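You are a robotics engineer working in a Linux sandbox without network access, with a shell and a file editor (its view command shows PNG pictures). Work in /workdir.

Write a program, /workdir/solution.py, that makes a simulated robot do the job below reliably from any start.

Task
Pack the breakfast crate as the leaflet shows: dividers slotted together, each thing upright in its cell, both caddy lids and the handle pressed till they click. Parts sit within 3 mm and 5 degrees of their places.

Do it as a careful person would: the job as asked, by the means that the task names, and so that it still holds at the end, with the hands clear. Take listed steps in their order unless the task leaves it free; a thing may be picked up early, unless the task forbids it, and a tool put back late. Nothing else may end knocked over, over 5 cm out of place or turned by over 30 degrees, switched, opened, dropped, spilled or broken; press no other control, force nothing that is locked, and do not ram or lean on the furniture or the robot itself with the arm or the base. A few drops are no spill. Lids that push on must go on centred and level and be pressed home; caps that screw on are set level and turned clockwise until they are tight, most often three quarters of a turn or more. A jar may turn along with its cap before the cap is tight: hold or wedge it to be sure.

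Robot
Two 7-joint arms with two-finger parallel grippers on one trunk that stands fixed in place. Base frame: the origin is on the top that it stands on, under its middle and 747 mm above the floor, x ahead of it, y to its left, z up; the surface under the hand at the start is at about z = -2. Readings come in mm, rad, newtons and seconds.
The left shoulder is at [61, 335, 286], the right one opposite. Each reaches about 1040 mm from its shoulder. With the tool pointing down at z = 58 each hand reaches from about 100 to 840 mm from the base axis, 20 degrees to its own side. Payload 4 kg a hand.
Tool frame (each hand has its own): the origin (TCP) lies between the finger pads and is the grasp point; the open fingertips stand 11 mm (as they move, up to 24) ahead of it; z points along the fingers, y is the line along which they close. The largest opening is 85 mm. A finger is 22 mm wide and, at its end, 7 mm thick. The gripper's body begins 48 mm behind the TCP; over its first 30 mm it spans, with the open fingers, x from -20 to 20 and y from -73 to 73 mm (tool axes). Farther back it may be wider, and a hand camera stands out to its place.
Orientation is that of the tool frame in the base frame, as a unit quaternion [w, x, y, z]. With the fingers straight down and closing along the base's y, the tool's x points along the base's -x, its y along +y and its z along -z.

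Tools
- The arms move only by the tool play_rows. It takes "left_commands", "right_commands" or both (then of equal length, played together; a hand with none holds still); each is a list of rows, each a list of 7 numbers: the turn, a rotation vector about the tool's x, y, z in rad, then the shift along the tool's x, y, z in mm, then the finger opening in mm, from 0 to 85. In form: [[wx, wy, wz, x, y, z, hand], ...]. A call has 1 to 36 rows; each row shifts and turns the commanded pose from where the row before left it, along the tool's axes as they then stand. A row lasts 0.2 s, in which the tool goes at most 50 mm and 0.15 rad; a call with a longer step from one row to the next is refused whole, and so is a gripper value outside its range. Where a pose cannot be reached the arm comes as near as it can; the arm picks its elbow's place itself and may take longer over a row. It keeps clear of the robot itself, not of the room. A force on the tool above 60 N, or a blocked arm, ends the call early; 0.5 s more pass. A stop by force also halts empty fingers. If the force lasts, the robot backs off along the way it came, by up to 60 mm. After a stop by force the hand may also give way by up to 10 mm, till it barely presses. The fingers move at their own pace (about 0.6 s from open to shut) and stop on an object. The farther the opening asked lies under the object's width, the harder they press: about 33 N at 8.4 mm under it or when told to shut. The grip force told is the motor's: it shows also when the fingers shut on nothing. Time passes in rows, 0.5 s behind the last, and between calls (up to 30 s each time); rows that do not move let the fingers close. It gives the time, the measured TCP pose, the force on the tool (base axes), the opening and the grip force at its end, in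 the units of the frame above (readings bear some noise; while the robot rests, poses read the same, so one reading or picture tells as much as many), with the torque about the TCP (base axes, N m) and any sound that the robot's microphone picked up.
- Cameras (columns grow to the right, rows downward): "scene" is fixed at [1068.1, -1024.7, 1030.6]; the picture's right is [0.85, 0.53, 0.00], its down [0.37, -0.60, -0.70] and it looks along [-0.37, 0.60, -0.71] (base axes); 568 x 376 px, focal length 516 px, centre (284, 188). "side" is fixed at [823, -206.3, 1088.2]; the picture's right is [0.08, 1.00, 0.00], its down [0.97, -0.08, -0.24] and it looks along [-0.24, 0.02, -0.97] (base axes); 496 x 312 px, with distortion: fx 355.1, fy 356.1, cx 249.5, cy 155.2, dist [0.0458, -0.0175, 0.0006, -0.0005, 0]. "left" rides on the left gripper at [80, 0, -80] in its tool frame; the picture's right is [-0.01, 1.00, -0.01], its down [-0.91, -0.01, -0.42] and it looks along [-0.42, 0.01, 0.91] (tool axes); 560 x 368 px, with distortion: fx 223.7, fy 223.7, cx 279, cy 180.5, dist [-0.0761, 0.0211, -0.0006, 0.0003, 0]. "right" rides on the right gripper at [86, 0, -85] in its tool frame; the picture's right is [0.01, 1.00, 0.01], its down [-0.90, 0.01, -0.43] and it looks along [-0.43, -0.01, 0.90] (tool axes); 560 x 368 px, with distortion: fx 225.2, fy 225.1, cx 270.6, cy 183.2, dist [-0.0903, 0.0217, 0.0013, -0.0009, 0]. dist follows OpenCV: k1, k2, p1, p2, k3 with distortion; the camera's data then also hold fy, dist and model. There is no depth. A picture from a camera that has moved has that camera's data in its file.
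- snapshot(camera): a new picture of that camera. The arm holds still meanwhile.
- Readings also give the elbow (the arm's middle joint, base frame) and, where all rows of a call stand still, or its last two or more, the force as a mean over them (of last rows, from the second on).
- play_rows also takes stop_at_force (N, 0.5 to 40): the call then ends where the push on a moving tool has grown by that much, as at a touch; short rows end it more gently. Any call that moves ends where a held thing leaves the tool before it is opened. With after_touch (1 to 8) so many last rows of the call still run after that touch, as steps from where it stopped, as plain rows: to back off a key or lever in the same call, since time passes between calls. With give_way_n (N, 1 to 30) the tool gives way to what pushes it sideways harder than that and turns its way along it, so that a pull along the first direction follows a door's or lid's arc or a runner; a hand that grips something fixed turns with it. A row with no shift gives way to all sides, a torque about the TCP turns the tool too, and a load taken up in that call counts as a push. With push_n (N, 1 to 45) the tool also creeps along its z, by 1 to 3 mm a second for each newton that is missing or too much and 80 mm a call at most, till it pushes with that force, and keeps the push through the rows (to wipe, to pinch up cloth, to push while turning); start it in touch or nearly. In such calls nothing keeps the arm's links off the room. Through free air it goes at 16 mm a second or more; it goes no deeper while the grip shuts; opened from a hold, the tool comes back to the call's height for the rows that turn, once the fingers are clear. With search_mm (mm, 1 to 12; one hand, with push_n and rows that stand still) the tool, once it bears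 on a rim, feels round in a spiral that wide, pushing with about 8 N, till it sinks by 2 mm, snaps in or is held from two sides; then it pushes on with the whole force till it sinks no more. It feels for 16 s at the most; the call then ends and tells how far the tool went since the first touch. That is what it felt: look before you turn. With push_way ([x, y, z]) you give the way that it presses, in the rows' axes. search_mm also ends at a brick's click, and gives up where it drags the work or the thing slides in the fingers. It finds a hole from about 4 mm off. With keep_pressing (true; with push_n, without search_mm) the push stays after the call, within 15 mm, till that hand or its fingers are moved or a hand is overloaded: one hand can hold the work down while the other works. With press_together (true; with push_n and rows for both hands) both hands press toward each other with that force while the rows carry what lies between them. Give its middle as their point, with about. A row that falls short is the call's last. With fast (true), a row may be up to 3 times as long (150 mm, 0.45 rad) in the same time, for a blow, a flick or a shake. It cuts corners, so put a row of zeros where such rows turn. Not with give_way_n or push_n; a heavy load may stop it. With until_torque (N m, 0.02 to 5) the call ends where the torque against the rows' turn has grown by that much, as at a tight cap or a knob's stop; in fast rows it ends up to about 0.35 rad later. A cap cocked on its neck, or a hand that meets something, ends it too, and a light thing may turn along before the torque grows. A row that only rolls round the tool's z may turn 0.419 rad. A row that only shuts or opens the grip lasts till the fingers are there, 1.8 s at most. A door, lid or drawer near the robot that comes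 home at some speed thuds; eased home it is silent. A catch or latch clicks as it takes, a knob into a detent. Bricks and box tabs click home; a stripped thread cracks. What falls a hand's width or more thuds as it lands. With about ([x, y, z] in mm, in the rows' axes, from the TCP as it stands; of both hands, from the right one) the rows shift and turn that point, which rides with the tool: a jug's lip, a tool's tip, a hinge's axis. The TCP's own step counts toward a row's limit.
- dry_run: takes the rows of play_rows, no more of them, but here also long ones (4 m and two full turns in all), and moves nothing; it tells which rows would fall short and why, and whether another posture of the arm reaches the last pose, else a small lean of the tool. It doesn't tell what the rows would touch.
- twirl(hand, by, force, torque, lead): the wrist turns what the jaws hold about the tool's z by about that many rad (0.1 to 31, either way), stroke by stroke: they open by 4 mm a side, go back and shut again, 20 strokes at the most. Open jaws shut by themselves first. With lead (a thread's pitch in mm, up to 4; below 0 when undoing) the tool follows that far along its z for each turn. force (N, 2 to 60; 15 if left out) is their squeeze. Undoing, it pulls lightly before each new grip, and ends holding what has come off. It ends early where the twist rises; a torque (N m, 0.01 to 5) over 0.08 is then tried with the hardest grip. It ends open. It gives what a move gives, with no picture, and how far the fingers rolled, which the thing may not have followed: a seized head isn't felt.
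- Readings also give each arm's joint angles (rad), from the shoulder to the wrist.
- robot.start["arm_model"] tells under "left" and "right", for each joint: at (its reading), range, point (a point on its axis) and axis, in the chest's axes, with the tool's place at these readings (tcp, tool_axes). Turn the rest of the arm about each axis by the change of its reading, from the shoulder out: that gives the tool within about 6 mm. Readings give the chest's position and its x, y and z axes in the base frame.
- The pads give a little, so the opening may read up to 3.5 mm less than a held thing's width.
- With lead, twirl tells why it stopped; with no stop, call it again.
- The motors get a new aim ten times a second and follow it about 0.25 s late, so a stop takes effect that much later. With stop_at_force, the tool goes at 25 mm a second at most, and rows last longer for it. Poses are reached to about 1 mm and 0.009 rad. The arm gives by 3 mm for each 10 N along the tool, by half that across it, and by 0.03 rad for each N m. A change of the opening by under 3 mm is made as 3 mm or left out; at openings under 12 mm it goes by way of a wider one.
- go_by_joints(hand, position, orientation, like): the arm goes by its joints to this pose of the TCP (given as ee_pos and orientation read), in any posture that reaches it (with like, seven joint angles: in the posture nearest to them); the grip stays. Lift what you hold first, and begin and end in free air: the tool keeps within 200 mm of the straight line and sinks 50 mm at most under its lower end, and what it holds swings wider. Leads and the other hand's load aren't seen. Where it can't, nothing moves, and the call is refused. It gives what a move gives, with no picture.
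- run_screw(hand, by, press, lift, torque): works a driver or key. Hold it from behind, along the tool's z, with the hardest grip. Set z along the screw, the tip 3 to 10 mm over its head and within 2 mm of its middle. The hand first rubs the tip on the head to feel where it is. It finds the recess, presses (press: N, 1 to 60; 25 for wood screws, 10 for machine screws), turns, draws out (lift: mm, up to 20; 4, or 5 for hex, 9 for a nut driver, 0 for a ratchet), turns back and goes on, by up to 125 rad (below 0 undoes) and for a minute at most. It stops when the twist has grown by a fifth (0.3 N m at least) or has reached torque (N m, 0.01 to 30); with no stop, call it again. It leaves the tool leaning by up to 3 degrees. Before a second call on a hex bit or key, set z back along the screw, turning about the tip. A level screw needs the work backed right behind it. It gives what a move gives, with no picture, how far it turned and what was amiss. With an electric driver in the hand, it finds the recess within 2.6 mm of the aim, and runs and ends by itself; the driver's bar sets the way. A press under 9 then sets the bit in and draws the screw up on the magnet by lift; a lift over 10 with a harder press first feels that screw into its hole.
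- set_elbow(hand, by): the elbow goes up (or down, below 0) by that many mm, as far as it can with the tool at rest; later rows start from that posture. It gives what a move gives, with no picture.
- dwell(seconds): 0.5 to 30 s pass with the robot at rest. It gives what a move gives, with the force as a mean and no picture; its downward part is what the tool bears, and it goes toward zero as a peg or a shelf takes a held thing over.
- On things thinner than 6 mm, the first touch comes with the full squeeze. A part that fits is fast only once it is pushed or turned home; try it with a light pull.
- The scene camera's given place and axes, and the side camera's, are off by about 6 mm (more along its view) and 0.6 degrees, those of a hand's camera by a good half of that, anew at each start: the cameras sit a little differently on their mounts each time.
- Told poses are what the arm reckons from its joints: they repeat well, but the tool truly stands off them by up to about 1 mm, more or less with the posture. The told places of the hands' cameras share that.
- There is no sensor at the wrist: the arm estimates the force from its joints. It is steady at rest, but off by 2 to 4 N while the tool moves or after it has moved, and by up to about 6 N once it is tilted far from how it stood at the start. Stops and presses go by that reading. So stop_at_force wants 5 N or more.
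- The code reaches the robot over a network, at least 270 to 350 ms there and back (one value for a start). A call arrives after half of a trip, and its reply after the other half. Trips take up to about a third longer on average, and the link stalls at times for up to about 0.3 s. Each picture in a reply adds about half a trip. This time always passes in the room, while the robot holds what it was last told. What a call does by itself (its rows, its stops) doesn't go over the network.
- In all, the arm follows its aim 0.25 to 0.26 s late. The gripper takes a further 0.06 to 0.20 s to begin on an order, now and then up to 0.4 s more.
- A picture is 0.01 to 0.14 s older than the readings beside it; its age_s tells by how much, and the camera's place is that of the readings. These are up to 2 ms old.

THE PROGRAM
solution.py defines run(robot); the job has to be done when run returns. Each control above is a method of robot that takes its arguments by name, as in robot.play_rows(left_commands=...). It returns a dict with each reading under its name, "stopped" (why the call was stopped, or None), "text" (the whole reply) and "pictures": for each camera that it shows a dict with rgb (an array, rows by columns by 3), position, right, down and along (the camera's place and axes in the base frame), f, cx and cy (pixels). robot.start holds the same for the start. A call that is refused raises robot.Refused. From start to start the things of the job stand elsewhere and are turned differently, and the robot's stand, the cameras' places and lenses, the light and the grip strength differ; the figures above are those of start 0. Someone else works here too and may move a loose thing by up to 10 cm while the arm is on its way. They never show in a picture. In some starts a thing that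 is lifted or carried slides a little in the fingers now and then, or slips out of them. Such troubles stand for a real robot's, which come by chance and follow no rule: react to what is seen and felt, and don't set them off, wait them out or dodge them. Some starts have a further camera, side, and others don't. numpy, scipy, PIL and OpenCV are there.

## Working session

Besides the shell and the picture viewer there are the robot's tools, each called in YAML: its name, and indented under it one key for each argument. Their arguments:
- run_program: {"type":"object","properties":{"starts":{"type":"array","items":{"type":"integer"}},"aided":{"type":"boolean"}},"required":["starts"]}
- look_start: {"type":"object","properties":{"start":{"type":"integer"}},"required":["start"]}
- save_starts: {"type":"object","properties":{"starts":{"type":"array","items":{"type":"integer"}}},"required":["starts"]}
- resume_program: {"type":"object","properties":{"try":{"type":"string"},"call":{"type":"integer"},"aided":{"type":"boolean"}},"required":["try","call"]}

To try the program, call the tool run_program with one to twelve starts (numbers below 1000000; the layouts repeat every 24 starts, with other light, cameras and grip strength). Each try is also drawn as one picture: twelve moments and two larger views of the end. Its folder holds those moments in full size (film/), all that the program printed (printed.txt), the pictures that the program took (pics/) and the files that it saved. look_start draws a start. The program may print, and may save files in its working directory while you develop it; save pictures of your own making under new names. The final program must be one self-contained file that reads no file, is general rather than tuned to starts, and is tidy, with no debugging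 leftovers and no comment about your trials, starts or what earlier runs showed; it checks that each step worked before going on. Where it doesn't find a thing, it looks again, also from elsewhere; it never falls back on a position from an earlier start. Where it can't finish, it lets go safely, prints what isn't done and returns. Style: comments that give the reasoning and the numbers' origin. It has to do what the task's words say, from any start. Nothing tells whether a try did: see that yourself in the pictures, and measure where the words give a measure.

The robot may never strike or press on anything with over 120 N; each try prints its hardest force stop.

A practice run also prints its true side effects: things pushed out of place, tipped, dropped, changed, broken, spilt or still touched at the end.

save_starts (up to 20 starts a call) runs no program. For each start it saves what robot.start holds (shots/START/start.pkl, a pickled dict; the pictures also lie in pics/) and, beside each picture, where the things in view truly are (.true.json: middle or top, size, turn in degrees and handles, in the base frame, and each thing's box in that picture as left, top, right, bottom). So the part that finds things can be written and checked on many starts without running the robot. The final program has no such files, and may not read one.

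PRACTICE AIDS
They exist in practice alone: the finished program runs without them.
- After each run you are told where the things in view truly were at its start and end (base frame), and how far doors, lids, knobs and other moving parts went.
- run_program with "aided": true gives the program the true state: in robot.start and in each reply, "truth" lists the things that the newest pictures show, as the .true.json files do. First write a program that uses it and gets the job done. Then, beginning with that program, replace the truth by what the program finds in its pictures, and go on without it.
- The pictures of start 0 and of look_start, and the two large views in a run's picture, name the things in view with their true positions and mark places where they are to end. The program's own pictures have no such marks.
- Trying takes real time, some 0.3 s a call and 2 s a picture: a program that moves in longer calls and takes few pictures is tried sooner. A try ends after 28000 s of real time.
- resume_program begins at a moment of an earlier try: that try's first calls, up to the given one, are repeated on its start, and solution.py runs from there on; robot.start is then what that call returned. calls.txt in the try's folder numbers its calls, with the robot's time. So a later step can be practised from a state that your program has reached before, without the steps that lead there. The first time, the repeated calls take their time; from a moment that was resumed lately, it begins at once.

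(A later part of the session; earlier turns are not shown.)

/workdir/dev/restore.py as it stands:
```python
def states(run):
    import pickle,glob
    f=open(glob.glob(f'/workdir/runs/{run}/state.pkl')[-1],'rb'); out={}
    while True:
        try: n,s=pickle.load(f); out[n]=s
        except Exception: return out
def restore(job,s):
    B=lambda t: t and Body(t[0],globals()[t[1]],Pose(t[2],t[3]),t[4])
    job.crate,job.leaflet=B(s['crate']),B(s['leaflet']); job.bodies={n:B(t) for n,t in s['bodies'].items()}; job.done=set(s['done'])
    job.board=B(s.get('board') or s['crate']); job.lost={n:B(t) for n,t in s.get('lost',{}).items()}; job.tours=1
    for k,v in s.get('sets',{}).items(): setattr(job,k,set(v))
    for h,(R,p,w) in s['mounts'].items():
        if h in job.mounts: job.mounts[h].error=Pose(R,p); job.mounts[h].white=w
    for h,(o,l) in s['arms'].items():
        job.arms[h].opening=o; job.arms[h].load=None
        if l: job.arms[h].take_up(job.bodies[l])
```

```bash
cd /workdir; wc -l src/*.py; cat mk.sh; cat src/a_geom.py src/b_hand.py
```

```text
   204 src/a_geom.py
    90 src/b_hand.py
   254 src/c_view.py
   197 src/d_shapes.py
    71 src/e_find.py
   302 src/f_round.py
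   361 src/g_arm.py
    74 src/h_grasp.py
   191 src/i_job.py
   351 src/j_job.py
  2095 total
#!/bin/bash
# mk.sh runner [run call mode]
cd /workdir
{ cat src/*.py; if [ -n "$2" ]; then echo "RESUME=('$2',$3,'${4:-state}')"; else echo "RESUME=None"; fi; cat dev/restore.py dev/rec.py dev/$1.py; } > solution.py
cd /tmp && python -c "import sys; sys.path.insert(0,'/workdir'); sys.dont_write_bytecode=True; import solution"
import functools
import heapq
import itertools

import cv2
import numpy as np
from scipy import ndimage
from scipy.spatial.transform import Rotation

# ----------------------------------------------------------------------------------------------
# Geometry. Lengths are in mm, angles in rad, everything in the robot's base frame unless said.
# ----------------------------------------------------------------------------------------------

DEG = np.pi / 180
EX, EY, UP = np.eye(3)


def vec(*values):
    return np.array(values, float)


def norm(v):
    v = np.asarray(v)
    return np.sqrt(v @ v if v.ndim == 1 else (v * v).sum(-1))


def unit(v):
    return v / (norm(v)[..., None] + 1e-12)


def cross(a, b):
    (ax, ay, az), (bx, by, bz) = a.T, b.T
    return np.array([ay * bz - az * by, az * bx - ax * bz, ax * by - ay * bx]).T


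def rot(rotvec):
    return cv2.Rodrigues(np.asarray(rotvec, float))[0]


def rotvec(R):
    return Rotation.from_matrix(R).as_rotvec()


def wrap(angle):
    return (angle + np.pi) % (2 * np.pi) - np.pi


def heading(v):
    return np.arctan2(v[1], v[0])


def level(angle):
    return vec(np.cos(angle), np.sin(angle), 0)


def angle_between(a, b):
    return np.arctan2(norm(cross(a, b)), a @ b)


def turn_onto(a, b):
    """The smallest rotation that takes the direction a onto b."""
    axis = cross(a, b)
    if norm(axis) < 1e-9:
        axis = cross(a, EX if abs(a[0]) < 0.9 else EY)
    return rot(unit(axis) * angle_between(a, b))


def best_apart(points, scores, spacing, most, least):
    """Indices of the best points, no two of them closer than `spacing`."""
    order = np.argsort(-scores)[:np.count_nonzero(scores > least)]
    chosen = []
    while len(order) and len(chosen) < most:
        chosen.append(order[0])
        order = order[norm(points[order] - points[order[0]]) > spacing]
    return chosen


class Pose:
    """A rigid placement: axes R (as columns) and origin p."""

    def __init__(self, R=np.eye(3), p=(0, 0, 0)):
        self.R, self.p = R, np.array(p, float)

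    def __call__(self, points):
        return np.asarray(points, float) @ self.R.T + self.p

    def __mul__(self, other):
        return Pose(self.R @ other.R, self(other.p))

    def inverse(self):
        return Pose(self.R.T, -self.p @ self.R)

    def local(self, points):
        return (points - self.p) @ self.R

    def shifted(self, by):
        return Pose(self.R, self.p + by)

    def turned(self, R, about):
        return Pose(R @ self.R, about + R @ (self.p - about))

    def toward(self, other, share):
        return Pose(self.R @ rot(share * rotvec(self.R.T @ other.R)), self.p + share * (other.p - self.p))

    def gap(self, other):
        """Distance and angle to another pose."""
        return norm(other.p - self.p), np.arccos(np.clip((np.sum(self.R * other.R) - 1) / 2, -1, 1))

    @property
    def x(self):
        return self.R[:, 0]

    @property
    def y(self):
        return self.R[:, 1]

    @property
    def z(self):
        return self.R[:, 2]


def backed(pose, distance):
    return pose.shifted(-distance * pose.z)


class Solids:
    """A set of boxes and cylinders; it tells distances and what is hidden behind it."""

    def __init__(self, centre, axes, half, is_round):
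        self.centre, self.axes, self.half, self.is_round = centre, axes, half, is_round

    @staticmethod
    def box(x, y, z):
        spans = np.array([x, y, z], float)
        return Solids(spans.mean(1)[None], np.eye(3)[None], np.ptp(spans, axis=1)[None] / 2, np.array([False]))

    @staticmethod
    def rod(a, b, radius):
        a, b = np.asarray(a, float), np.asarray(b, float)
        return Solids((a + b)[None] / 2, turn_onto(UP, unit(b - a))[None],
                      vec(radius, radius, norm(b - a) / 2)[None], np.array([True]))

    @staticmethod
    def join(sets):
        sets = list(sets) or [Solids.box((0, 1), (0, 1), (-9000, -8999))]
        return Solids(*(np.concatenate([getattr(s, key) for s in sets])
                        for key in ("centre", "axes", "half", "is_round")))

    def placed(self, pose, scale=1.0):
        return Solids(pose(self.centre * scale), pose.R @ self.axes, self.half * scale, self.is_round)

    def only(self, keep):
        return Solids(self.centre[keep], self.axes[keep], self.half[keep], self.is_round[keep])

    def surface(self, pitch):
        """Points all over the solids' surfaces."""
        clouds = []
        for centre, axes, half, is_round in zip(self.centre, self.axes, self.half, self.is_round):
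            cube = np.array(list(itertools.product(*(np.linspace(-1, 1, 2 + int(2 * h / pitch)) for h in half))))
            cube = cube[np.abs(cube).max(1) == 1]
            if is_round:
                cube[:, :2] = unit(cube[:, :2]) * np.abs(cube[:, :2]).max(1, keepdims=True)
            clouds.append(centre + (cube * half) @ axes.T)
        return np.concatenate(clouds)

    def _local(self, points):
        """The points in each solid's axes: three arrays, solids by points."""
        rows = self.axes.transpose(2, 0, 1)
        return (rows @ points.T - (rows * self.centre).sum(-1)[..., None]).astype(np.float32)

    def distances(self, points):
        """Signed distances, solids by points."""
        x, y, z = np.abs(self._local(points))
        half = self.half.astype(np.float32)
        r = self.is_round
        x[r], y[r] = np.hypot(x[r], y[r]), -1e4
        x, y, z = x - half[:, :1], y - half[:, 1:2], z - half[:, 2:]
        outside = np.sqrt(np.maximum(x, 0) ** 2 + np.maximum(y, 0) ** 2 + np.maximum(z, 0) ** 2)
        return outside + np.minimum(np.maximum(np.maximum(x, y), z), 0)

    def distance(self, points):
        return self.distances(np.atleast_2d(points)).min(0, initial=1e4)

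    def near(self, points, reach):
        return self.only(self.distances(np.atleast_2d(points)).min(1) < reach)

    def hides(self, points, eye, grow=0.0):
        """For each point: does its line of sight from the eye cross a solid (grown by so much)?"""
        if not len(points) or not len(self.half):
            return np.zeros(len(points), bool)
        start = self._local(points)
        way = self._local(eye[None]) - start
        way[np.abs(way) < 1e-6] = 1e-6
        half = np.maximum(self.half + grow, 0.01).T[..., None].astype(np.float32)
        middle, spread = -start / way, half / np.abs(way)
        r = self.is_round
        run = way[0, r] ** 2 + way[1, r] ** 2
        nearest = -(start[0, r] * way[0, r] + start[1, r] * way[1, r]) / run
        inside = half[0, r] ** 2 - (start[0, r] * way[1, r] - start[1, r] * way[0, r]) ** 2 / run
        middle[:2, r] = nearest
        spread[:2, r] = np.sign(inside) * np.sqrt(np.abs(inside) / run)
        return (np.maximum((middle - spread).max(0), 0) < np.minimum((middle + spread).min(0), 1)).any(0)


# ----------------------------------------------------------------------------------------------
# The hand's shape, in the tool frame. Finger and palm are from the robot's description; linkage,
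# camera and wrist were measured in pictures that one hand took of the other.
# ----------------------------------------------------------------------------------------------

def tip_reach(opening):
    """How far the fingertips stand ahead of the TCP: they swing on 57.5 mm links, 11 (open) to 24 mm."""
    return np.sqrt(57.5 ** 2 - (opening / 2 - 5.5) ** 2) - 33


def hand_solids(opening):
    w, tip = opening / 2, tip_reach(opening)
    parts = [Solids.box((-20, 20), (-22, 22), (-75, -48)),
             Solids.box((-22, 22), (-44, 44), (-102, -68)),
             Solids.rod((0, 0, -100), (0, 0, -200), 39),
             Solids.box((37, 72), (-5, 5), (-127, -100)),
             Solids.box((66, 107), (-15, 15), (-119, -80)),
             Solids.box((30, 84), (-47, 47), (-174, -136))]
    for side in (-1, 1):
        parts += [Solids.box((-11, 11), (side * w, side * (w + 7.5)), (tip - 38, tip)),
                  Solids.box((-8, 8), (side * w, side * (w + 12.5)), (tip - 40, tip - 6)),
                  Solids.box((-14, 14), (side * (w + 2), side * (w + 17)), (tip - 52, tip - 37)),
                  Solids.box((-14, 14), (side * (w + 2), side * (w + 31)), (tip - 58, tip - 43))]
        for width, (y0, z0), (y1, z1) in ((19.5, (13, -77), (w + 7.5, tip - 45)),
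                                          (14, (57 + w / 8, -62 - w * 0.6), (w + 25.5, tip - 51))):
            a, b = vec(0, side * y0, z0), vec(0, side * y1, z1)
            link = Solids.box((-width, width), (-6, 6), (-5, norm(b - a) + 4))
            parts.append(link.placed(Pose(turn_onto(UP, unit(b - a)), a)))
    return Solids.join(parts)


# The arm as shoulder, elbow and wrist; lengths and joint ranges are those of the robot's arm model.
SHOULDER = {"left": vec(61, 335, 286), "right": vec(61, -335, 286)}
UPPER_ARM, FOREARM, WRIST_TO_TCP = 421, 314, 310
HANDS = tuple(SHOULDER)


PATCH = 16


@functools.cache
def hand_cloud(opening):
    """Points on the hand, and how far each is to stay off things: the farther from the tips, the more.

    For speed they are sorted into patches: also given are the patches' middles, and each point's patch.
    """
    solids = hand_solids(opening)
    fingers = solids.centre[:, 2] > tip_reach(opening) - 30
    points = np.vstack([solids.only(fingers).surface(3.5), solids.only(~fingers).surface(12)])
    margins = np.r_[np.clip((-points[:, 2] - 10) / 15, 0, 6), 50, 55, 70, 80]
    points = np.vstack([points, [(0, 0, -z) for z in np.linspace(220, WRIST_TO_TCP, 4)]])
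    middles = best_apart(points, 1 + margins, PATCH, len(points), 0)
    return points, margins, middles, norm(points[:, None] - points[middles]).argmin(1)


def clearance(poses, opening, obstacles, cargo=()):
    """The least room that the hand, and points that it carries, have at these poses; 40 mm at the most."""
    points, margins, middles, patch = hand_cloud(round(opening))
    room = 40.0
    for pose in poses:
        near = obstacles.near(pose((20, 0, -120)), 320)
        rough = near.distances(pose(points[middles])) - margins[middles]
        room = rough.min(initial=room)
        close = rough < room + PATCH
        if close.any():
            some = close.any(0)[patch]
            room = (near.only(close.any(1)).distance(pose(points[some])) - margins[some]).min(initial=room)
        if len(cargo):
            room = near.near(pose(cargo[::20]), room + 60).distance(pose(cargo)).min(initial=room)
    return room


def tool_pose(readings, hand):
    w, x, y, z = readings[hand + "_orientation"]
    return Pose(Rotation.from_quat([x, y, z, w]).as_matrix(), readings[hand + "_ee_pos"])


def arm_solids(hand, tool, elbow, opening):
    shoulder, wrist = SHOULDER[hand], tool((0, 0, -WRIST_TO_TCP))
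    return Solids.join([hand_solids(np.clip(opening, 0, 85)).placed(tool),
                        Solids.rod(tool((0, 0, -200)), tool((0, 0, -WRIST_TO_TCP - 45)), 55),
                        Solids.rod(wrist, elbow, 55), Solids.rod(elbow, shoulder, 60),
                        Solids.rod(shoulder * (1, 1, 0), shoulder + 50 * UP, 55)])


def robot_solids(readings, hands=HANDS):
    return Solids.join(arm_solids(hand, tool_pose(readings, hand), vec(*readings[hand + "_elbow"]),
                                  readings[hand + "_gripper_width"]) for hand in hands)
```

```bash
cd /workdir; cat src/g_arm.py
```

```text
# ----------------------------------------------------------------------------------------------
# Moving an arm
# ----------------------------------------------------------------------------------------------

FLIP = np.diag([1.0, -1, -1])


def tool_axes(way, yaw):
    """A tool that points down with its x (the camera's side) at this heading, then leans onto `way`."""
    return turn_onto(-UP, way) @ rot(yaw * UP) @ FLIP


def posture(hand, pose):
    """The arm with its elbow up: elbow, wrist, bend of the wrist and roll of the last joint."""
    wrist = pose((0, 0, -WRIST_TO_TCP))
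    span = wrist - SHOULDER[hand]
    side = unit(cross(UP, span))
    cosine = (UPPER_ARM ** 2 + span @ span - FOREARM ** 2) / (2 * UPPER_ARM * norm(span))
    elbow = SHOULDER[hand] + UPPER_ARM * rot(-side * np.arccos(np.clip(cosine, -1, 1))) @ unit(span)
    forearm = unit(wrist - elbow)
    hinge = unit(cross(forearm, pose.z))
    if hinge @ side < -0.5:
        hinge = -hinge
    return elbow, wrist, angle_between(forearm, pose.z), np.arctan2(hinge @ pose.x, -hinge @ pose.y)


def strain(hand, pose):
    """How near a pose takes the arm to an end of its range: 0 is at ease, 1 is at the end."""
    _, wrist, bend, roll = posture(hand, pose)
    span = wrist - SHOULDER[hand]
    return max(0, (norm(span) - 650) / 80, (330 - norm(span)) / 75, (160 - norm(span[:2])) / 100,
               (bend - 1.7) / 0.33, (abs(roll) - 2.2) / 0.8, (0.45 - bend) / 0.5)


def wound_yaw(hand, pose):
    """The tool's yaw, counted so that going from one value to another never passes the wrist's stop."""
    yaw = heading(turn_onto(pose.z, -UP) @ pose.x)
    _, wrist, _, roll = posture(hand, pose)
    near = heading(wrist - SHOULDER[hand]) + roll
    return near + wrap(yaw - near)


def glide(hand, start, end, pace, swing=0.14):
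    """Poses from start (left out) to end on a straight line, at most `pace` mm and `swing` rad apart."""
    distance, angle = start.gap(end)
    if angle < 0.6:
        count = int(max(distance / pace, angle / swing)) + 1
        return [start.toward(end, (k + 1) / count) for k in range(count)]
    first, last = wound_yaw(hand, start), wound_yaw(hand, end)
    leans = [rotvec(turn_onto(-UP, pose.z)) for pose in (start, end)]
    count = int(max(distance / pace, angle / swing)) + 1
    while True:
        poses = [Pose(rot(leans[0] + t * (leans[1] - leans[0])) @ rot((first + t * (last - first)) * UP) @ FLIP,
                      start.p + t * (end.p - start.p)) for t in np.linspace(0, 1, count + 1)]
        widest = max(a.gap(b)[1] for a, b in zip(poses, poses[1:]))
        if widest <= swing:
            return poses[1:]
        count = int(count * widest / swing) + 1


def raised(pose, height):
    return pose.shifted(max(height - pose.p[2], 0) * UP)


def planned_solids(hand, pose):
    return arm_solids(hand, pose, posture(hand, pose)[0], 85)


def arm_room(hand, pose, solids):
    """The room between some solids and the forearm, whose radius is 55 mm."""
    return solids.distance(np.linspace(*posture(hand, pose)[:2], 6)).min() - 55


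def best_first(options, deduction):
    """Yields (merit, option) from the best down. The costly deduction is worked out only where it matters."""
    queue = [(-merit, k, False, option) for k, (merit, option) in enumerate(options)]
    heapq.heapify(queue)
    while queue:
        cost, k, final, option = heapq.heappop(queue)
        if final:
            yield -cost, option
        elif (extra := deduction(option)) < np.inf:
            heapq.heappush(queue, (cost + extra, k, True, option))


def alike(a, b):
    """Two tool poses of which one won't do where the other didn't."""
    distance, angle = a.gap(b)
    return distance < 25 and angle < 25 * DEG


class Trouble(Exception):
    """A step did not work as planned."""


class Arm:
    def __init__(self, cell, hand):
        self.cell, self.hand, self.side = cell, hand, np.sign(SHOULDER[hand][1])
        self.opening = 85.0
        self.camera = self.pose.inverse() * cell.first_views[hand].told
        self.load = self.hold = None        # the body in the fingers, and its pose in the tool frame
        self.least_width = 0.0              # fingers that come closer than this have lost their load

    @property
    def pose(self):
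        return tool_pose(self.cell.readings, self.hand)

    @property
    def width(self):
        return self.cell.readings[self.hand + "_gripper_width"]

    @property
    def force(self):  #DBG
        return vec(*self.cell.readings[self.hand + "_ft_force"])  #DBG

    @property  #DBG
    def other(self):
        return self.cell.arms[HANDS[self.hand == HANDS[0]]]

    @property
    def solids(self):
        return robot_solids(self.cell.readings, [self.hand])

    @property
    def cargo(self):
        return self.hold(self.load.shape.cloud * self.load.scale) if self.load else np.zeros((0, 3))

    def take_up(self, body):
        # A part may slide onto a neck that is 5 mm narrower; the thinnest part is 4 mm thick.
        self.load, self.hold, self.least_width = body, self.pose.inverse() * body.pose, max(self.width - 7, 2)

    def route(self, corners, pace, swing=0.14):
        """Poses a row apart. The arm lags its aim, so it rests for a row at each corner so as not to cut it."""
        poses = []
        for a, b in chain([self.pose, *corners]):
            poses += [a] + glide(self.hand, a, b, pace, swing)
        return poses[1:]

    def rows(self, poses):
        return {self.hand + "_commands": [[*map(float, (*rotvec(a.R.T @ b.R), *a.local(b.p), self.opening))]
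                                          for a, b in chain([self.pose] + poses)]}

    def can(self, corners):
        try:
            text = self.cell.robot.dry_run(**self.rows(self.route(corners, 400, 0.7)))["text"]
        except self.cell.robot.Refused:
            return False
        if "every row is in reach" not in text: print("   dry", self.hand, text[:300])  #DBG
        return "every row is in reach" in text

    def play(self, poses, **options):
        """Plays one call's worth of poses. Returns why it was stopped, if it was."""
        return self.cell.call("play_rows", **self.rows(poses), **options)["stopped"]

    def go(self, corners, pace, **options):
        poses = self.route(corners, pace)
        for first in range(0, len(poses), 36):
            if stopped := self.play(poses[first:first + 36], **options):
                return stopped

    def settle(self, pose):
        """Rows count from the measured pose, so going to a pose again takes out what was left over."""
        for _ in range(2):
            distance, angle = pose.gap(self.pose)
            if (distance > 0.4 or angle > 0.3 * DEG) and (stopped := self.go([pose], 20)):
                raise Trouble(stopped)

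    def feel_to(self, pose):
        """Goes slowly and stops at a touch: 9 N, twice the force's error. Returns whether there was one."""
        return bool(self.go([pose], 5, stop_at_force=9))

    def touch_down(self, pose):
        """Lowers to the pose and a little further, till the tool bears on something and stays behind its aim."""
        for depth in (4, 8, 12, 16):
            goal = pose.shifted(-depth * UP)
            if self.feel_to(goal) or self.pose.p[2] - goal.p[2] > 1.5:
                return

    def rise(self, height, pace=15):
        self.go([self.pose.shifted(height * UP)], pace)

    def grip(self, opening):
        if opening != self.opening:
            self.opening = float(np.clip(opening, 0, 85))
            self.play([self.pose])

    def let_go(self, opening, back=60):
        self.load = None
        self.grip(opening)
        self.go([backed(self.pose, back)], 15)

    def ways_to(self, goal):
        """Clear ways to a pose, the lowest first: straight, over the top, or in a bow round the shoulder."""
        start, cargo = self.pose, self.cargo
        known = Solids.join([self.cell.obstacles(self.load), self.other.solids])
        # Things may have been moved unseen, so a longer way stays above the tallest of them everywhere.
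        aloft = Solids.join([known, self.cell.layer(BOTTLE.height - 6)]) if norm((goal.p - start.p)[:2]) > 30 else known

        def clear(corners, obstacles, margin):
            poses = [pose for a, b in chain(corners) for pose in glide(self.hand, a, b, 20, 0.15)]
            return all(strain(self.hand, pose) < 1.1 and clearance([pose], self.opening, obstacles, cargo) > margin
                       for pose in poses)

        tight = [min(clearance([pose], self.opening, known, cargo) - 1, 4) for pose in (start, goal)]
        if clear([start, goal], aloft, 18) or alike(start, goal) and clear([start, goal], known, min(tight)):
            yield [goal]
        low = min(start.p[2], goal.p[2])
        for bow, height in itertools.product((0, 120, 240), low + vec(0, 25, 50, 80, 120, 170, 230, 300)):
            over = [raised(start, height), raised(goal, height)]
            if bow:
                poses = glide(self.hand, *over, 20)
                middle = poses[len(poses) // 2]
                over.insert(1, middle.shifted(bow * level(heading(middle.p - SHOULDER[self.hand]))))
            if clear(over, aloft, 18) and clear([start, over[0]], known, tight[0]) \
                    and clear([over[-1], goal], known, tight[1]):
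                yield [b for a, b in chain([start, *over, goal]) if max(a.gap(b)) > 1e-3]

    def travel(self, goal, then=()):
        """Goes through free air to a pose from which the poses `then` are in reach too. Returns whether it could."""
        while self.pose.gap(goal)[0] > 8 or self.pose.gap(goal)[1] > 3 * DEG:
            for corners in itertools.islice(self.ways_to(goal), 0, 7, 3):
                if self.can([*corners, *then]):
                    if stopped := self.go(corners, 40):
                        raise Trouble(stopped)
                    return True
            if not self.unwind():
                print("   no way", self.hand, goal.p.round(), goal.z.round(2))  #DBG
                return False
        return True

    def unwind(self):
        """The elbow drifts round as the arm works; this brings it back on top. Returns whether it did."""
        def wound():
            return abs(self.cell.readings[self.hand + "_joint angles"][2]) > 0.5

        pose = raised(self.pose, 340)
        if not wound() or strain(self.hand, pose) > 0.9 or clearance([pose], 85, self.other.solids) < 30:
            return False
        _, wrist, bend, roll = posture(self.hand, pose)
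        like = [-self.side * heading(wrist - SHOULDER[self.hand]), 0.4, 0, 1.4, 0, bend, -self.side * roll]
        self.go([pose], 40)
        try:
            self.cell.call("go_by_joints", hand=self.hand, position=pose.p.tolist(), like=[*map(float, like)],
                           orientation=np.roll(Rotation.from_matrix(pose.R).as_quat(), 1).tolist())
        except self.cell.robot.Refused:
            return False
        return not wound()

    def park(self):
        """Out to the arm's own side, high above everything. Returns whether it went."""
        out = vec(300, 170 * self.side, 80)
        pose = Pose(tool_axes(-UP, heading(out)), SHOULDER[self.hand] + out)
        went = not self.load and not alike(pose, self.pose) and self.travel(pose)
        if went:
            self.unwind()
        return went

    def crowded(self, poses):
        other = self.other.solids
        return min(clearance(poses, 85, other, self.cargo), arm_room(self.hand, poses[0], other)) < 25

    def reach(self, goal, then):
        """Like travel, but the other arm makes way where it has to."""
        if self.crowded([goal, *then]):
            self.other.park()
        return self.travel(goal, then) or self.other.park() and self.travel(goal, then)

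    def viewpoint(self, eye, target, yaw):
        """The tool's pose that puts its camera at `eye`, aimed at `target`, the tool's x about at `yaw`."""
        along = unit(target - eye)
        right = unit(cross(along, level(yaw)))
        return Pose(np.array([right, cross(along, right), along]).T, eye) * self.camera.inverse()

    def take_post(self, options, keep_off=None):
        """Takes the open hand to the best of some (merit, pose) that it reaches with ease. Returns whether it could."""
        arms = Solids.join([self.other.solids, keep_off or self.other.solids])
        obstacles = Solids.join([self.cell.obstacles(), arms])

        def deduction(pose):
            effort = strain(self.hand, pose)
            if effort > 0.85 or arm_room(self.hand, pose, arms) < 30 or clearance([pose], 85, obstacles) < 30:
                return np.inf
            return 20 * max(0, effort - 0.45)

        tried = []
        for _, pose in best_first(options, deduction):
            if not any(alike(pose, other) for other in tried):
                if self.travel(pose):
                    self.grip(85)
                    return True
                tried.append(pose)
            if len(tried) == 4:
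                break
        return False

    def face(self, eye, target, yaw):
        """Takes the camera to that viewpoint or near it."""
        steps = range(-200, 201, 40)
        return self.take_post((-np.hypot(dx, dy) / 50 - abs(turn) / 30,
                               self.viewpoint(eye + (dx, dy, 0), target, yaw + turn * DEG))
                              for dx, dy, turn in itertools.product(steps, steps, range(-60, 61, 30)))

    def look(self):
        return self.cell.snapshot(self.hand)


class Cell:
    """The robot, and what it knows of the table."""

    def __init__(self, robot):
        self.robot, self.readings = robot, robot.start
        self.mounts = {name: Mount() for name in robot.start["pictures"]}
        self.first_views = {name: View(picture, self.mounts[name], robot_solids(self.readings))
                            for name, picture in robot.start["pictures"].items()}
        self.arms = {hand: Arm(self, hand) for hand in HANDS}
        self.crate = self.leaflet = None
        self.board = None       # the crate as it stood at first, which gives the board's frame
        self.bodies = {}        # the parts whose places are known, by name
        self.lost = {}          # where the parts were last that have yet to be looked for
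        self.packed = set()     # the names of the parts in the crate
        self.clicks = 0

    def call(self, name, **arguments):
        self.readings = getattr(self.robot, name)(**arguments)
        self.clicks += any(sound in str(self.readings.get("heard")) for sound in ("snap", "click"))
        for arm in self.arms.values():
            if arm.load:
                arm.load.pose = arm.pose * arm.hold
                if arm.width < arm.least_width:
                    self.lose(arm.load)
                    raise Trouble("it slipped out of the fingers")
        return self.readings

    def snapshot(self, camera):
        picture = self.robot.snapshot(camera=camera)["pictures"][camera]
        return View(picture, self.mounts[camera], robot_solids(self.readings))

    def lose(self, body):
        self.lost[body.name] = self.bodies.pop(body.name)
        self.packed.discard(body.name)
        for arm in self.arms.values():
            if arm.load is body:
                arm.load = None

    def known(self, *but):
        return [body for body in (self.crate, self.leaflet, *self.bodies.values()) if body and body not in but]

    def around(self, *but):
        """What may hide a thing from a camera."""
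        return Solids.join(body.solids for body in self.known(*but))

    def layer(self, height):
        """All the space up to a height over the board."""
        return Solids.box((-2000, 2000), (-2000, 2000), (-500, height)).placed(self.board.pose, self.board.scale)

    def obstacles(self, *but):
        """What a hand may run into. Before the first look round, that is all up to the handle's height."""
        posts = [Solids.rod((0, 0, 0), (0, 0, 900), 30), Solids.rod((0, 0, 0), (0, 0, 20), 55)]
        posts += [Solids.rod(shoulder * (1, 1, 0), shoulder, 55) for shoulder in SHOULDER.values()]
        return Solids.join([self.around(*but), *posts, self.layer(-BOARD_THICKNESS if self.leaflet else 135),
                            Solids.box(BOARD_X, BOARD_Y, (-50, 0)).placed(self.board.pose, self.board.scale)])
```

```bash
cd /workdir; cat src/h_grasp.py src/i_job.py
```

```text
# ----------------------------------------------------------------------------------------------
# Grasps
# ----------------------------------------------------------------------------------------------

class Grasp:
    """A tool pose in a body's frame, with the width held, the opening on the way in, and a merit (0 at best)."""

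    def __init__(self, tips, way, yaw, width, opening, merit):
        self.pose = Pose(tool_axes(way, yaw), tips - way * tip_reach(width))
        self.width, self.opening, self.merit = width, opening, merit


def top_grasps(body):
    """Grasps from above, with which a thing can go into its place."""
    shape, scale = body.shape, body.scale
    if shape is HANDLE:
        return [Grasp((HANDLE_BAR * scale - 18) * UP, -UP, yaw, 16 * scale, 45, 0) for yaw in (0, np.pi)]
    if shape in (LONG, SHORT):
        # A deep grip near the middle holds best; between close neighbours a narrow, shallow one has to do.
        return [Grasp(vec(x * scale, 0, body.height - depth), -UP, yaw, 4 * scale, opening,
                      -abs(x) / 30 + (depth - 24) / 6 + 1 - 16 / opening)
                for yaw in (0, np.pi) for depth in (5.2, 24) for opening in (8, 11, 16)
                for x in ((0, -30, 30, -60, 60) if shape is LONG else (0, -55, 55))]
    # As deep as leaves the fingertips above the dividers, and for a lid above the table.
    depth = {BOTTLE: 18, TUBE: 26, CADDY: 24, JAR: 18, SHAKER: 23, LID: 11.5}[shape]
    width = 2 * scale * shape.radius_at(shape.height - np.arange(depth - 4)).max()
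    return [Grasp((body.height - depth * scale) * UP, -UP, yaw, width, width + spare, 1.3 - 24 / spare)
            for yaw in np.arange(0, 360, 15) * DEG for spare in (9, 18)]


def side_grasps(body):
    """Grasps across a round thing that leave its top 40 mm free for the other hand."""
    grasps = []
    for z, pitch, around in itertools.product(np.arange(13, min(body.height - 42, 62), 8), (-35, -18, 0, 18, 35),
                                              np.arange(-45, 46, 15)):
        out = level(heading(body.pose.R[2]) + around * DEG)
        way = -np.cos(pitch * DEG) * out - np.sin(pitch * DEG) * UP
        width = 2 * body.scale * body.shape.radius_at(z / body.scale)
        merit = -abs(z - 0.4 * body.height) / 20 - abs(pitch) / 20 - abs(around) / 15
        grasps += [Grasp(z * UP + past * way, way, heading(out) + yaw, width, width + spare, merit + 1.2 - 24 / spare)
                   for yaw in (0, np.pi) for past, spare in ((13, 20), (13, 10), (5, 6))]
    return grasps


def grasps_of(body):
    return top_grasps(body) if body.tilt < 30 * DEG else side_grasps(body)


def room_for(pose, opening, width, obstacles):
    """The room that the fingers have on their way in to a grasp and as they close."""
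    room = clearance([pose], width, obstacles)
    return room if room < -6 else min(room, clearance([backed(pose, back) for back in (0, 15, 60)], opening, obstacles))


def cramp(room):
    """What a lack of room takes off a grasp's merit. Places are known to about 1 mm, so below that it is steep."""
    return 10 * max(0.8 - room, 0) + 0.4 * max(8 - room, 0) if room > -6 else np.inf


def effort(hand, pose):
    """What an awkward posture takes off a merit."""
    worst = max(strain(hand, pose), strain(hand, backed(pose, 70)))
    return 8 * worst ** 2 + 0.4 * abs(posture(hand, pose)[3]) if worst < 1 else np.inf


def meeting_axes(give, take):
    """Turns of a body at which two hands, with these poses in its frame, come from either side and from above."""
    across = unit(give.z - take.z)
    down = unit(give.z + take.z - 0.01 * give.x)
    own = np.array([across, unit(cross(down, across)), unit(cross(across, cross(down, across)))])
    return [rot(bearing * DEG * UP) @ rot(tilt * DEG * EX) @ rot(slope * DEG * EY) @ FLIP @ own
            for bearing in range(0, 360, 15) for tilt in (-40, -20, 0, 20, 40) for slope in (-15, 0, 15)]


# ----------------------------------------------------------------------------------------------
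# The job
# ----------------------------------------------------------------------------------------------

# The leaflet's steps in their order. Each part has its place in the crate's frame: x, y, z and turn.
LID_SEAT = 68.0     # of a closed lid's lower rim, over its caddy's foot
STEPS = [
    {"long divider 1": (-30, 0, FLOOR, 90), "long divider 2": (30, 0, FLOOR, 90)},
    {"short divider 1": (0, -60, FLOOR, 0), "short divider 2": (0, 0, FLOOR, 0), "short divider 3": (0, 60, FLOOR, 0)},
    {"milk": (-60, -90, FLOOR, 0), "orange juice": (-60, -30, FLOOR, 0),
     "berry juice": (-60, 30, FLOOR, 0), "water": (-60, 90, FLOOR, 0)},
    {"tea": (0, -90, FLOOR, 0), "muesli": (0, -30, FLOOR, 0),
     "biscuits": (0, 30, FLOOR, 0), "coffee": (0, 90, FLOOR, 0)},
    {"tea lid": (0, -90, FLOOR + LID_SEAT, 0), "coffee lid": (0, 90, FLOOR + LID_SEAT, 0)},
    {"jam": (60, -90, FLOOR, 0), "salt": (60, -30, FLOOR, 0),
     "pepper": (60, 30, FLOOR, 0), "honey": (60, 90, FLOOR, 0)},
    {"handle": (0, 0, 13, 90)}]
PLACES = {name: place for step in STEPS for name, place in step.items()}
SHAPES = {name: ROUND[name][0] if name in ROUND else {"long": LONG, "short": SHORT, "handle": HANDLE}[name.split()[0]]
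          for name in PLACES}

# Where the hands look from at first, in the crate's frame: eye, aim on the table, heading of the camera's side.
# Each hand sees the crate at three turns of its wrist, which its calibration needs.
SURVEY = {
    "left": [((150, 0, 280), (20, 0), 0), ((-20, 30, 280), (-20, 30), 0), ((0, 230, 280), (0, 50), 90),
             ((30, 520, 330), (30, 330), 90), ((130, 400, 340), (50, 380), 0), ((110, 250, 300), (40, 250), 0),
             ((30, 150, 310), (30, 350), -90), ((0, -60, 280), (0, 40), -90)],
    "right": [((0, -520, 320), (0, -370), -90), ((0, -250, 280), (0, -70), -90), ((170, 0, 280), (40, 0), 0),
              ((200, -250, 320), (110, -250), 0), ((200, -470, 320), (110, -450), 0),
              ((-40, -420, 320), (-170, -420), 0), ((-40, -200, 320), (-170, -220), 0),
              ((-20, -10, 300), (-110, 0), 0), ((0, 60, 280), (0, -40), 90), ((0, -200, 320), (0, -380), 90)]}


class Lookout(Cell):
    """Finds and measures the parts."""

    def __init__(self, robot):
        super().__init__(robot)
        self.vouched = set()    # parts that one picture doubted and several then showed in the same place
        self.tours = 0

    def loose(self):
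        held = [arm.load for arm in self.arms.values()]
        return [body for name, body in self.bodies.items() if name not in self.packed and body not in held]

    def tour(self):
        """Both hands look over the whole table, each time from somewhat other places."""
        frame, views = self.board.pose, {}
        aside = 50 * level(2.4 * self.tours) * (self.tours > 0)
        self.tours += 1
        for hand, arm in self.arms.items():
            arm.other.park()
            views[hand] = [arm.look() for eye, aim, yaw in SURVEY[hand]
                           if arm.face(frame(eye) + aside, frame((*aim, 0)), heading(frame.x) + yaw * DEG)]
        return views

    def look_around(self, point):
        """Pictures of a spot from all sides, by the nearer hand."""
        arm = min(self.arms.values(), key=lambda arm: abs(norm(point - SHOULDER[arm.hand]) - 480))
        arm.other.park()
        yaw, spot = heading(point - SHOULDER[arm.hand]), vec(*point[:2], self.board.pose.p[2])
        return [arm.look() for turn in vec(0, 90, 180, 270) * DEG
                if arm.face(spot + 130 * level(yaw + turn) + 290 * UP, spot, yaw + np.sin(turn))]

    def survey(self):
        self.crate = find_crate(list(self.first_views.values()))
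        if not self.crate:
            raise Trouble("the crate isn't in sight")
        self.board = self.crate.at(self.crate.pose)
        views = self.tour()
        both = views["left"] + views["right"]
        fingers = [finger_view(views[hand], arm.camera) for hand, arm in self.arms.items()]
        self.crate = sharpen_crate(self.crate, both)
        calibrate(self.crate, both, fingers)
        self.board = self.crate.at(self.crate.pose)
        self.leaflet = find_leaflet(self.board, both)
        for hand in HANDS:
            set_white(self.leaflet, views[hand])
        self.find(set(PLACES) - set(ROUND), views["left"], self.board.point(20, 300, 0), 260)
        self.find(ROUND, views["right"] + views["left"][:1], self.board.point(-20, -220, 0), 470)

    def find(self, names, views, middle, reach):
        """Enters those of the named parts that are missing and that the pictures show near a point."""
        names = [name for name in PLACES if name in names and name not in self.bodies]
        for kinds in ((HANDLE,), (LONG, SHORT)):
            shapes = [SHAPES[name] for name in names if SHAPES[name] in kinds]
            for body in find_bars(shapes, self.board, views, middle, reach, self.known()) if shapes else ():
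                body.name = next(name for name in names if SHAPES[name] is body.shape and name not in self.bodies)
                self.bodies[body.name] = body
        if names := [name for name in names if name in ROUND]:
            found = find_round(names, self.board, self.leaflet, views, middle, reach, self.known())
            self.bodies.update({name: body for name, (_, body) in found.items()})

    def doubted(self, views, point, reach):
        """The loose parts near a point that the pictures should show at their places, but don't."""
        def missed(body):
            others = self.around(body)
            seen = fit(body.at(body.pose), views, others, (3, 2), "xy")
            if 20 < support(seen, views, others)[1] and rating(seen, views, others) < .5: print("   weak", body.name, round(rating(seen, views, others), 2), np.round(support(seen, views, others, 1.3), 2))  #DBG
            return support(seen, views, others)[1] > 20 and rating(seen, views, others) < 0.38

        return [body for body in self.loose() if norm((body.middle - point)[:2]) < reach and missed(body)]

    def search(self, name):
        """Looks for lost parts where they were last and, if the named one is still missing, everywhere."""
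        while self.lost:
            point = next(iter(self.lost.values())).middle
            views = self.look_around(point)
            for body in self.doubted(views, point, 200):
                self.lose(body)
            near = [self.lost.pop(n) for n, old in list(self.lost.items()) if norm((old.middle - point)[:2]) < 200]
            self.find(PLACES, views, point, 300)
            for old in near:
                print("   searched", old.name, old.pose.p.round(), "->", old.name in self.bodies and (self.bodies[old.name].pose.p.round(), round(self.bodies[old.name].tilt / DEG)))  #DBG
                if old.name in self.bodies and norm(self.bodies[old.name].middle - old.middle) < 5:
                    self.vouched.add(old.name)
        if name not in self.bodies:
            views = [view for some in self.tour().values() for view in some]
            for body in self.loose():
                if body in self.doubted(best_views(views, body.middle, 5), body.middle, 1):
                    del self.bodies[body.name]
            for y in (-300, 300):
                self.find(PLACES, views, self.board.point(-20, y, 0), 450)
        if name not in self.bodies:
            raise Trouble("it isn't in sight")

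    def look_at_crate(self, arm):
        """A picture from each hand. The crate, with all in it, is put where the working arm sees it, and the other
        picture is moved to agree: that takes out the arms' own errors, and the crate's creeping under pushes."""
        views, others = [arm.look(), arm.other.look()], self.around(self.crate)
        seen = [fit(self.crate.at(self.crate.pose), [view], others, (4, 2.5, 1.5, 1), "xyzY") for view in views]
        shares = [support(crate, [view], others)[0] for crate, view in zip(seen, views)]
        print("    anchor", arm.hand, *[self.crate.pose.local(c.pose.p).round(1) for c in seen], np.round(shares, 2))  #DBG
        if shares[0] < 0.5:
            self.find_crate_again()
            raise Trouble("the crate isn't where it was")
        self.move_crate(seen[0].pose)
        views[1].told = seen[0].pose * seen[1].pose.inverse() * views[1].told
        return views[:1 + (shares[1] > 0.5)]

    def find_crate_again(self):
        views = self.look_around(self.crate.middle)
        if found := find_crate(views):
            turn = wrap(2 * (heading(found.pose.x) - heading(self.crate.pose.x))) / 2
            crate = self.crate.at(Pose(rot(turn * UP) @ self.crate.pose.R, (*found.pose.p[:2], self.crate.pose.p[2])))
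            self.move_crate(fit(shift_search(crate, views, (8, 8, 0), 2), views, None, (3, 2, 1.5), "xyzY").pose)

    def move_crate(self, pose):
        change = pose * self.crate.pose.inverse()
        for body in [self.crate, *(self.bodies[name] for name in self.packed)]:
            body.pose = change * body.pose

    def measure_load(self, arm, views):
        """Finds how a part sits in the fingers. It can only shift and turn in the plane of the pads."""
        body, pads, others = arm.load, backed(arm.pose, -12), self.around(arm.load)
        before = body.pose  #DBG
        fit(body, views, others, (4, 2, 1, 1), "xzP", pads)
        tries = [(support(body, views, others)[0] + 0.1, body.pose)]
        for turn in range(-24, 25, 6) if tries[0][0] < 0.98 else ():
            slid = body.at(body.pose.turned(rot(turn * DEG * pads.y), pads.p))
            fit(shift_search(slid, views, (21, 0, 21), 1.5, others, pads.R), views, others, (4, 2, 1, 1), "xzP", pads)
            tries.append((support(slid, views, others)[0], slid.pose))
        body.pose = max(tries, key=lambda pair: pair[0])[1]
        print("    load", ((body.pose.p - before.p) @ pads.R).round(1), round((rotvec(body.pose.R @ before.R.T) @ pads.y) / DEG, 1), [np.round(support(body, [v], others), 2).tolist() for v in views], "slid" * (body.pose is not tries[0][1]), round(max([t[0] for t in tries[1:]], default=0) - tries[0][0], 2))  #DBG
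        arm.take_up(body)

    def measure_packed(self, name, views):
        """Fits a part that stands at its height in the crate. Returns its way off its place; None if it isn't there."""
        body, place = self.bodies[name], self.place_of(name)
        others = self.around(*self.group(name))
        seen = body.at(Pose(place.R, (*body.pose.p[:2], place.p[2])))
        if name in ROUND:
            fit(shift_search(seen, views, (7, 7, 0), 1, others), views, others, (2, 1, 1), "xy")
        else:
            seen = fit(body.at(place), views, others, (3, 2, 1), "yzP", Pose(place.R, seen.middle))
        print("    packed", name, place.local(seen.pose.p).round(1), round(seen.tilt / DEG, 1), [np.round(support(seen, [v], others, 1.3), 2).tolist() for v in views], round(rating(seen, views, others), 2))  #DBG
        if support(seen, views, others, 1.3)[0] < 0.45:
            return None
        for part in self.group(name):
            part.pose = self.place_of(part.name).shifted((seen.pose.p - place.p) * (name in ROUND))
        return seen.pose.p - place.p

    def group(self, name):
        """A part, and with a lid its caddy."""
        return [self.bodies[part] for part in {name, name.removesuffix(" lid")}]

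    def place_of(self, name):
        x, y, z, turn = PLACES[name]
        return Pose(self.crate.pose.R @ rot(turn * DEG * UP), self.crate.point(x, y, z))
```

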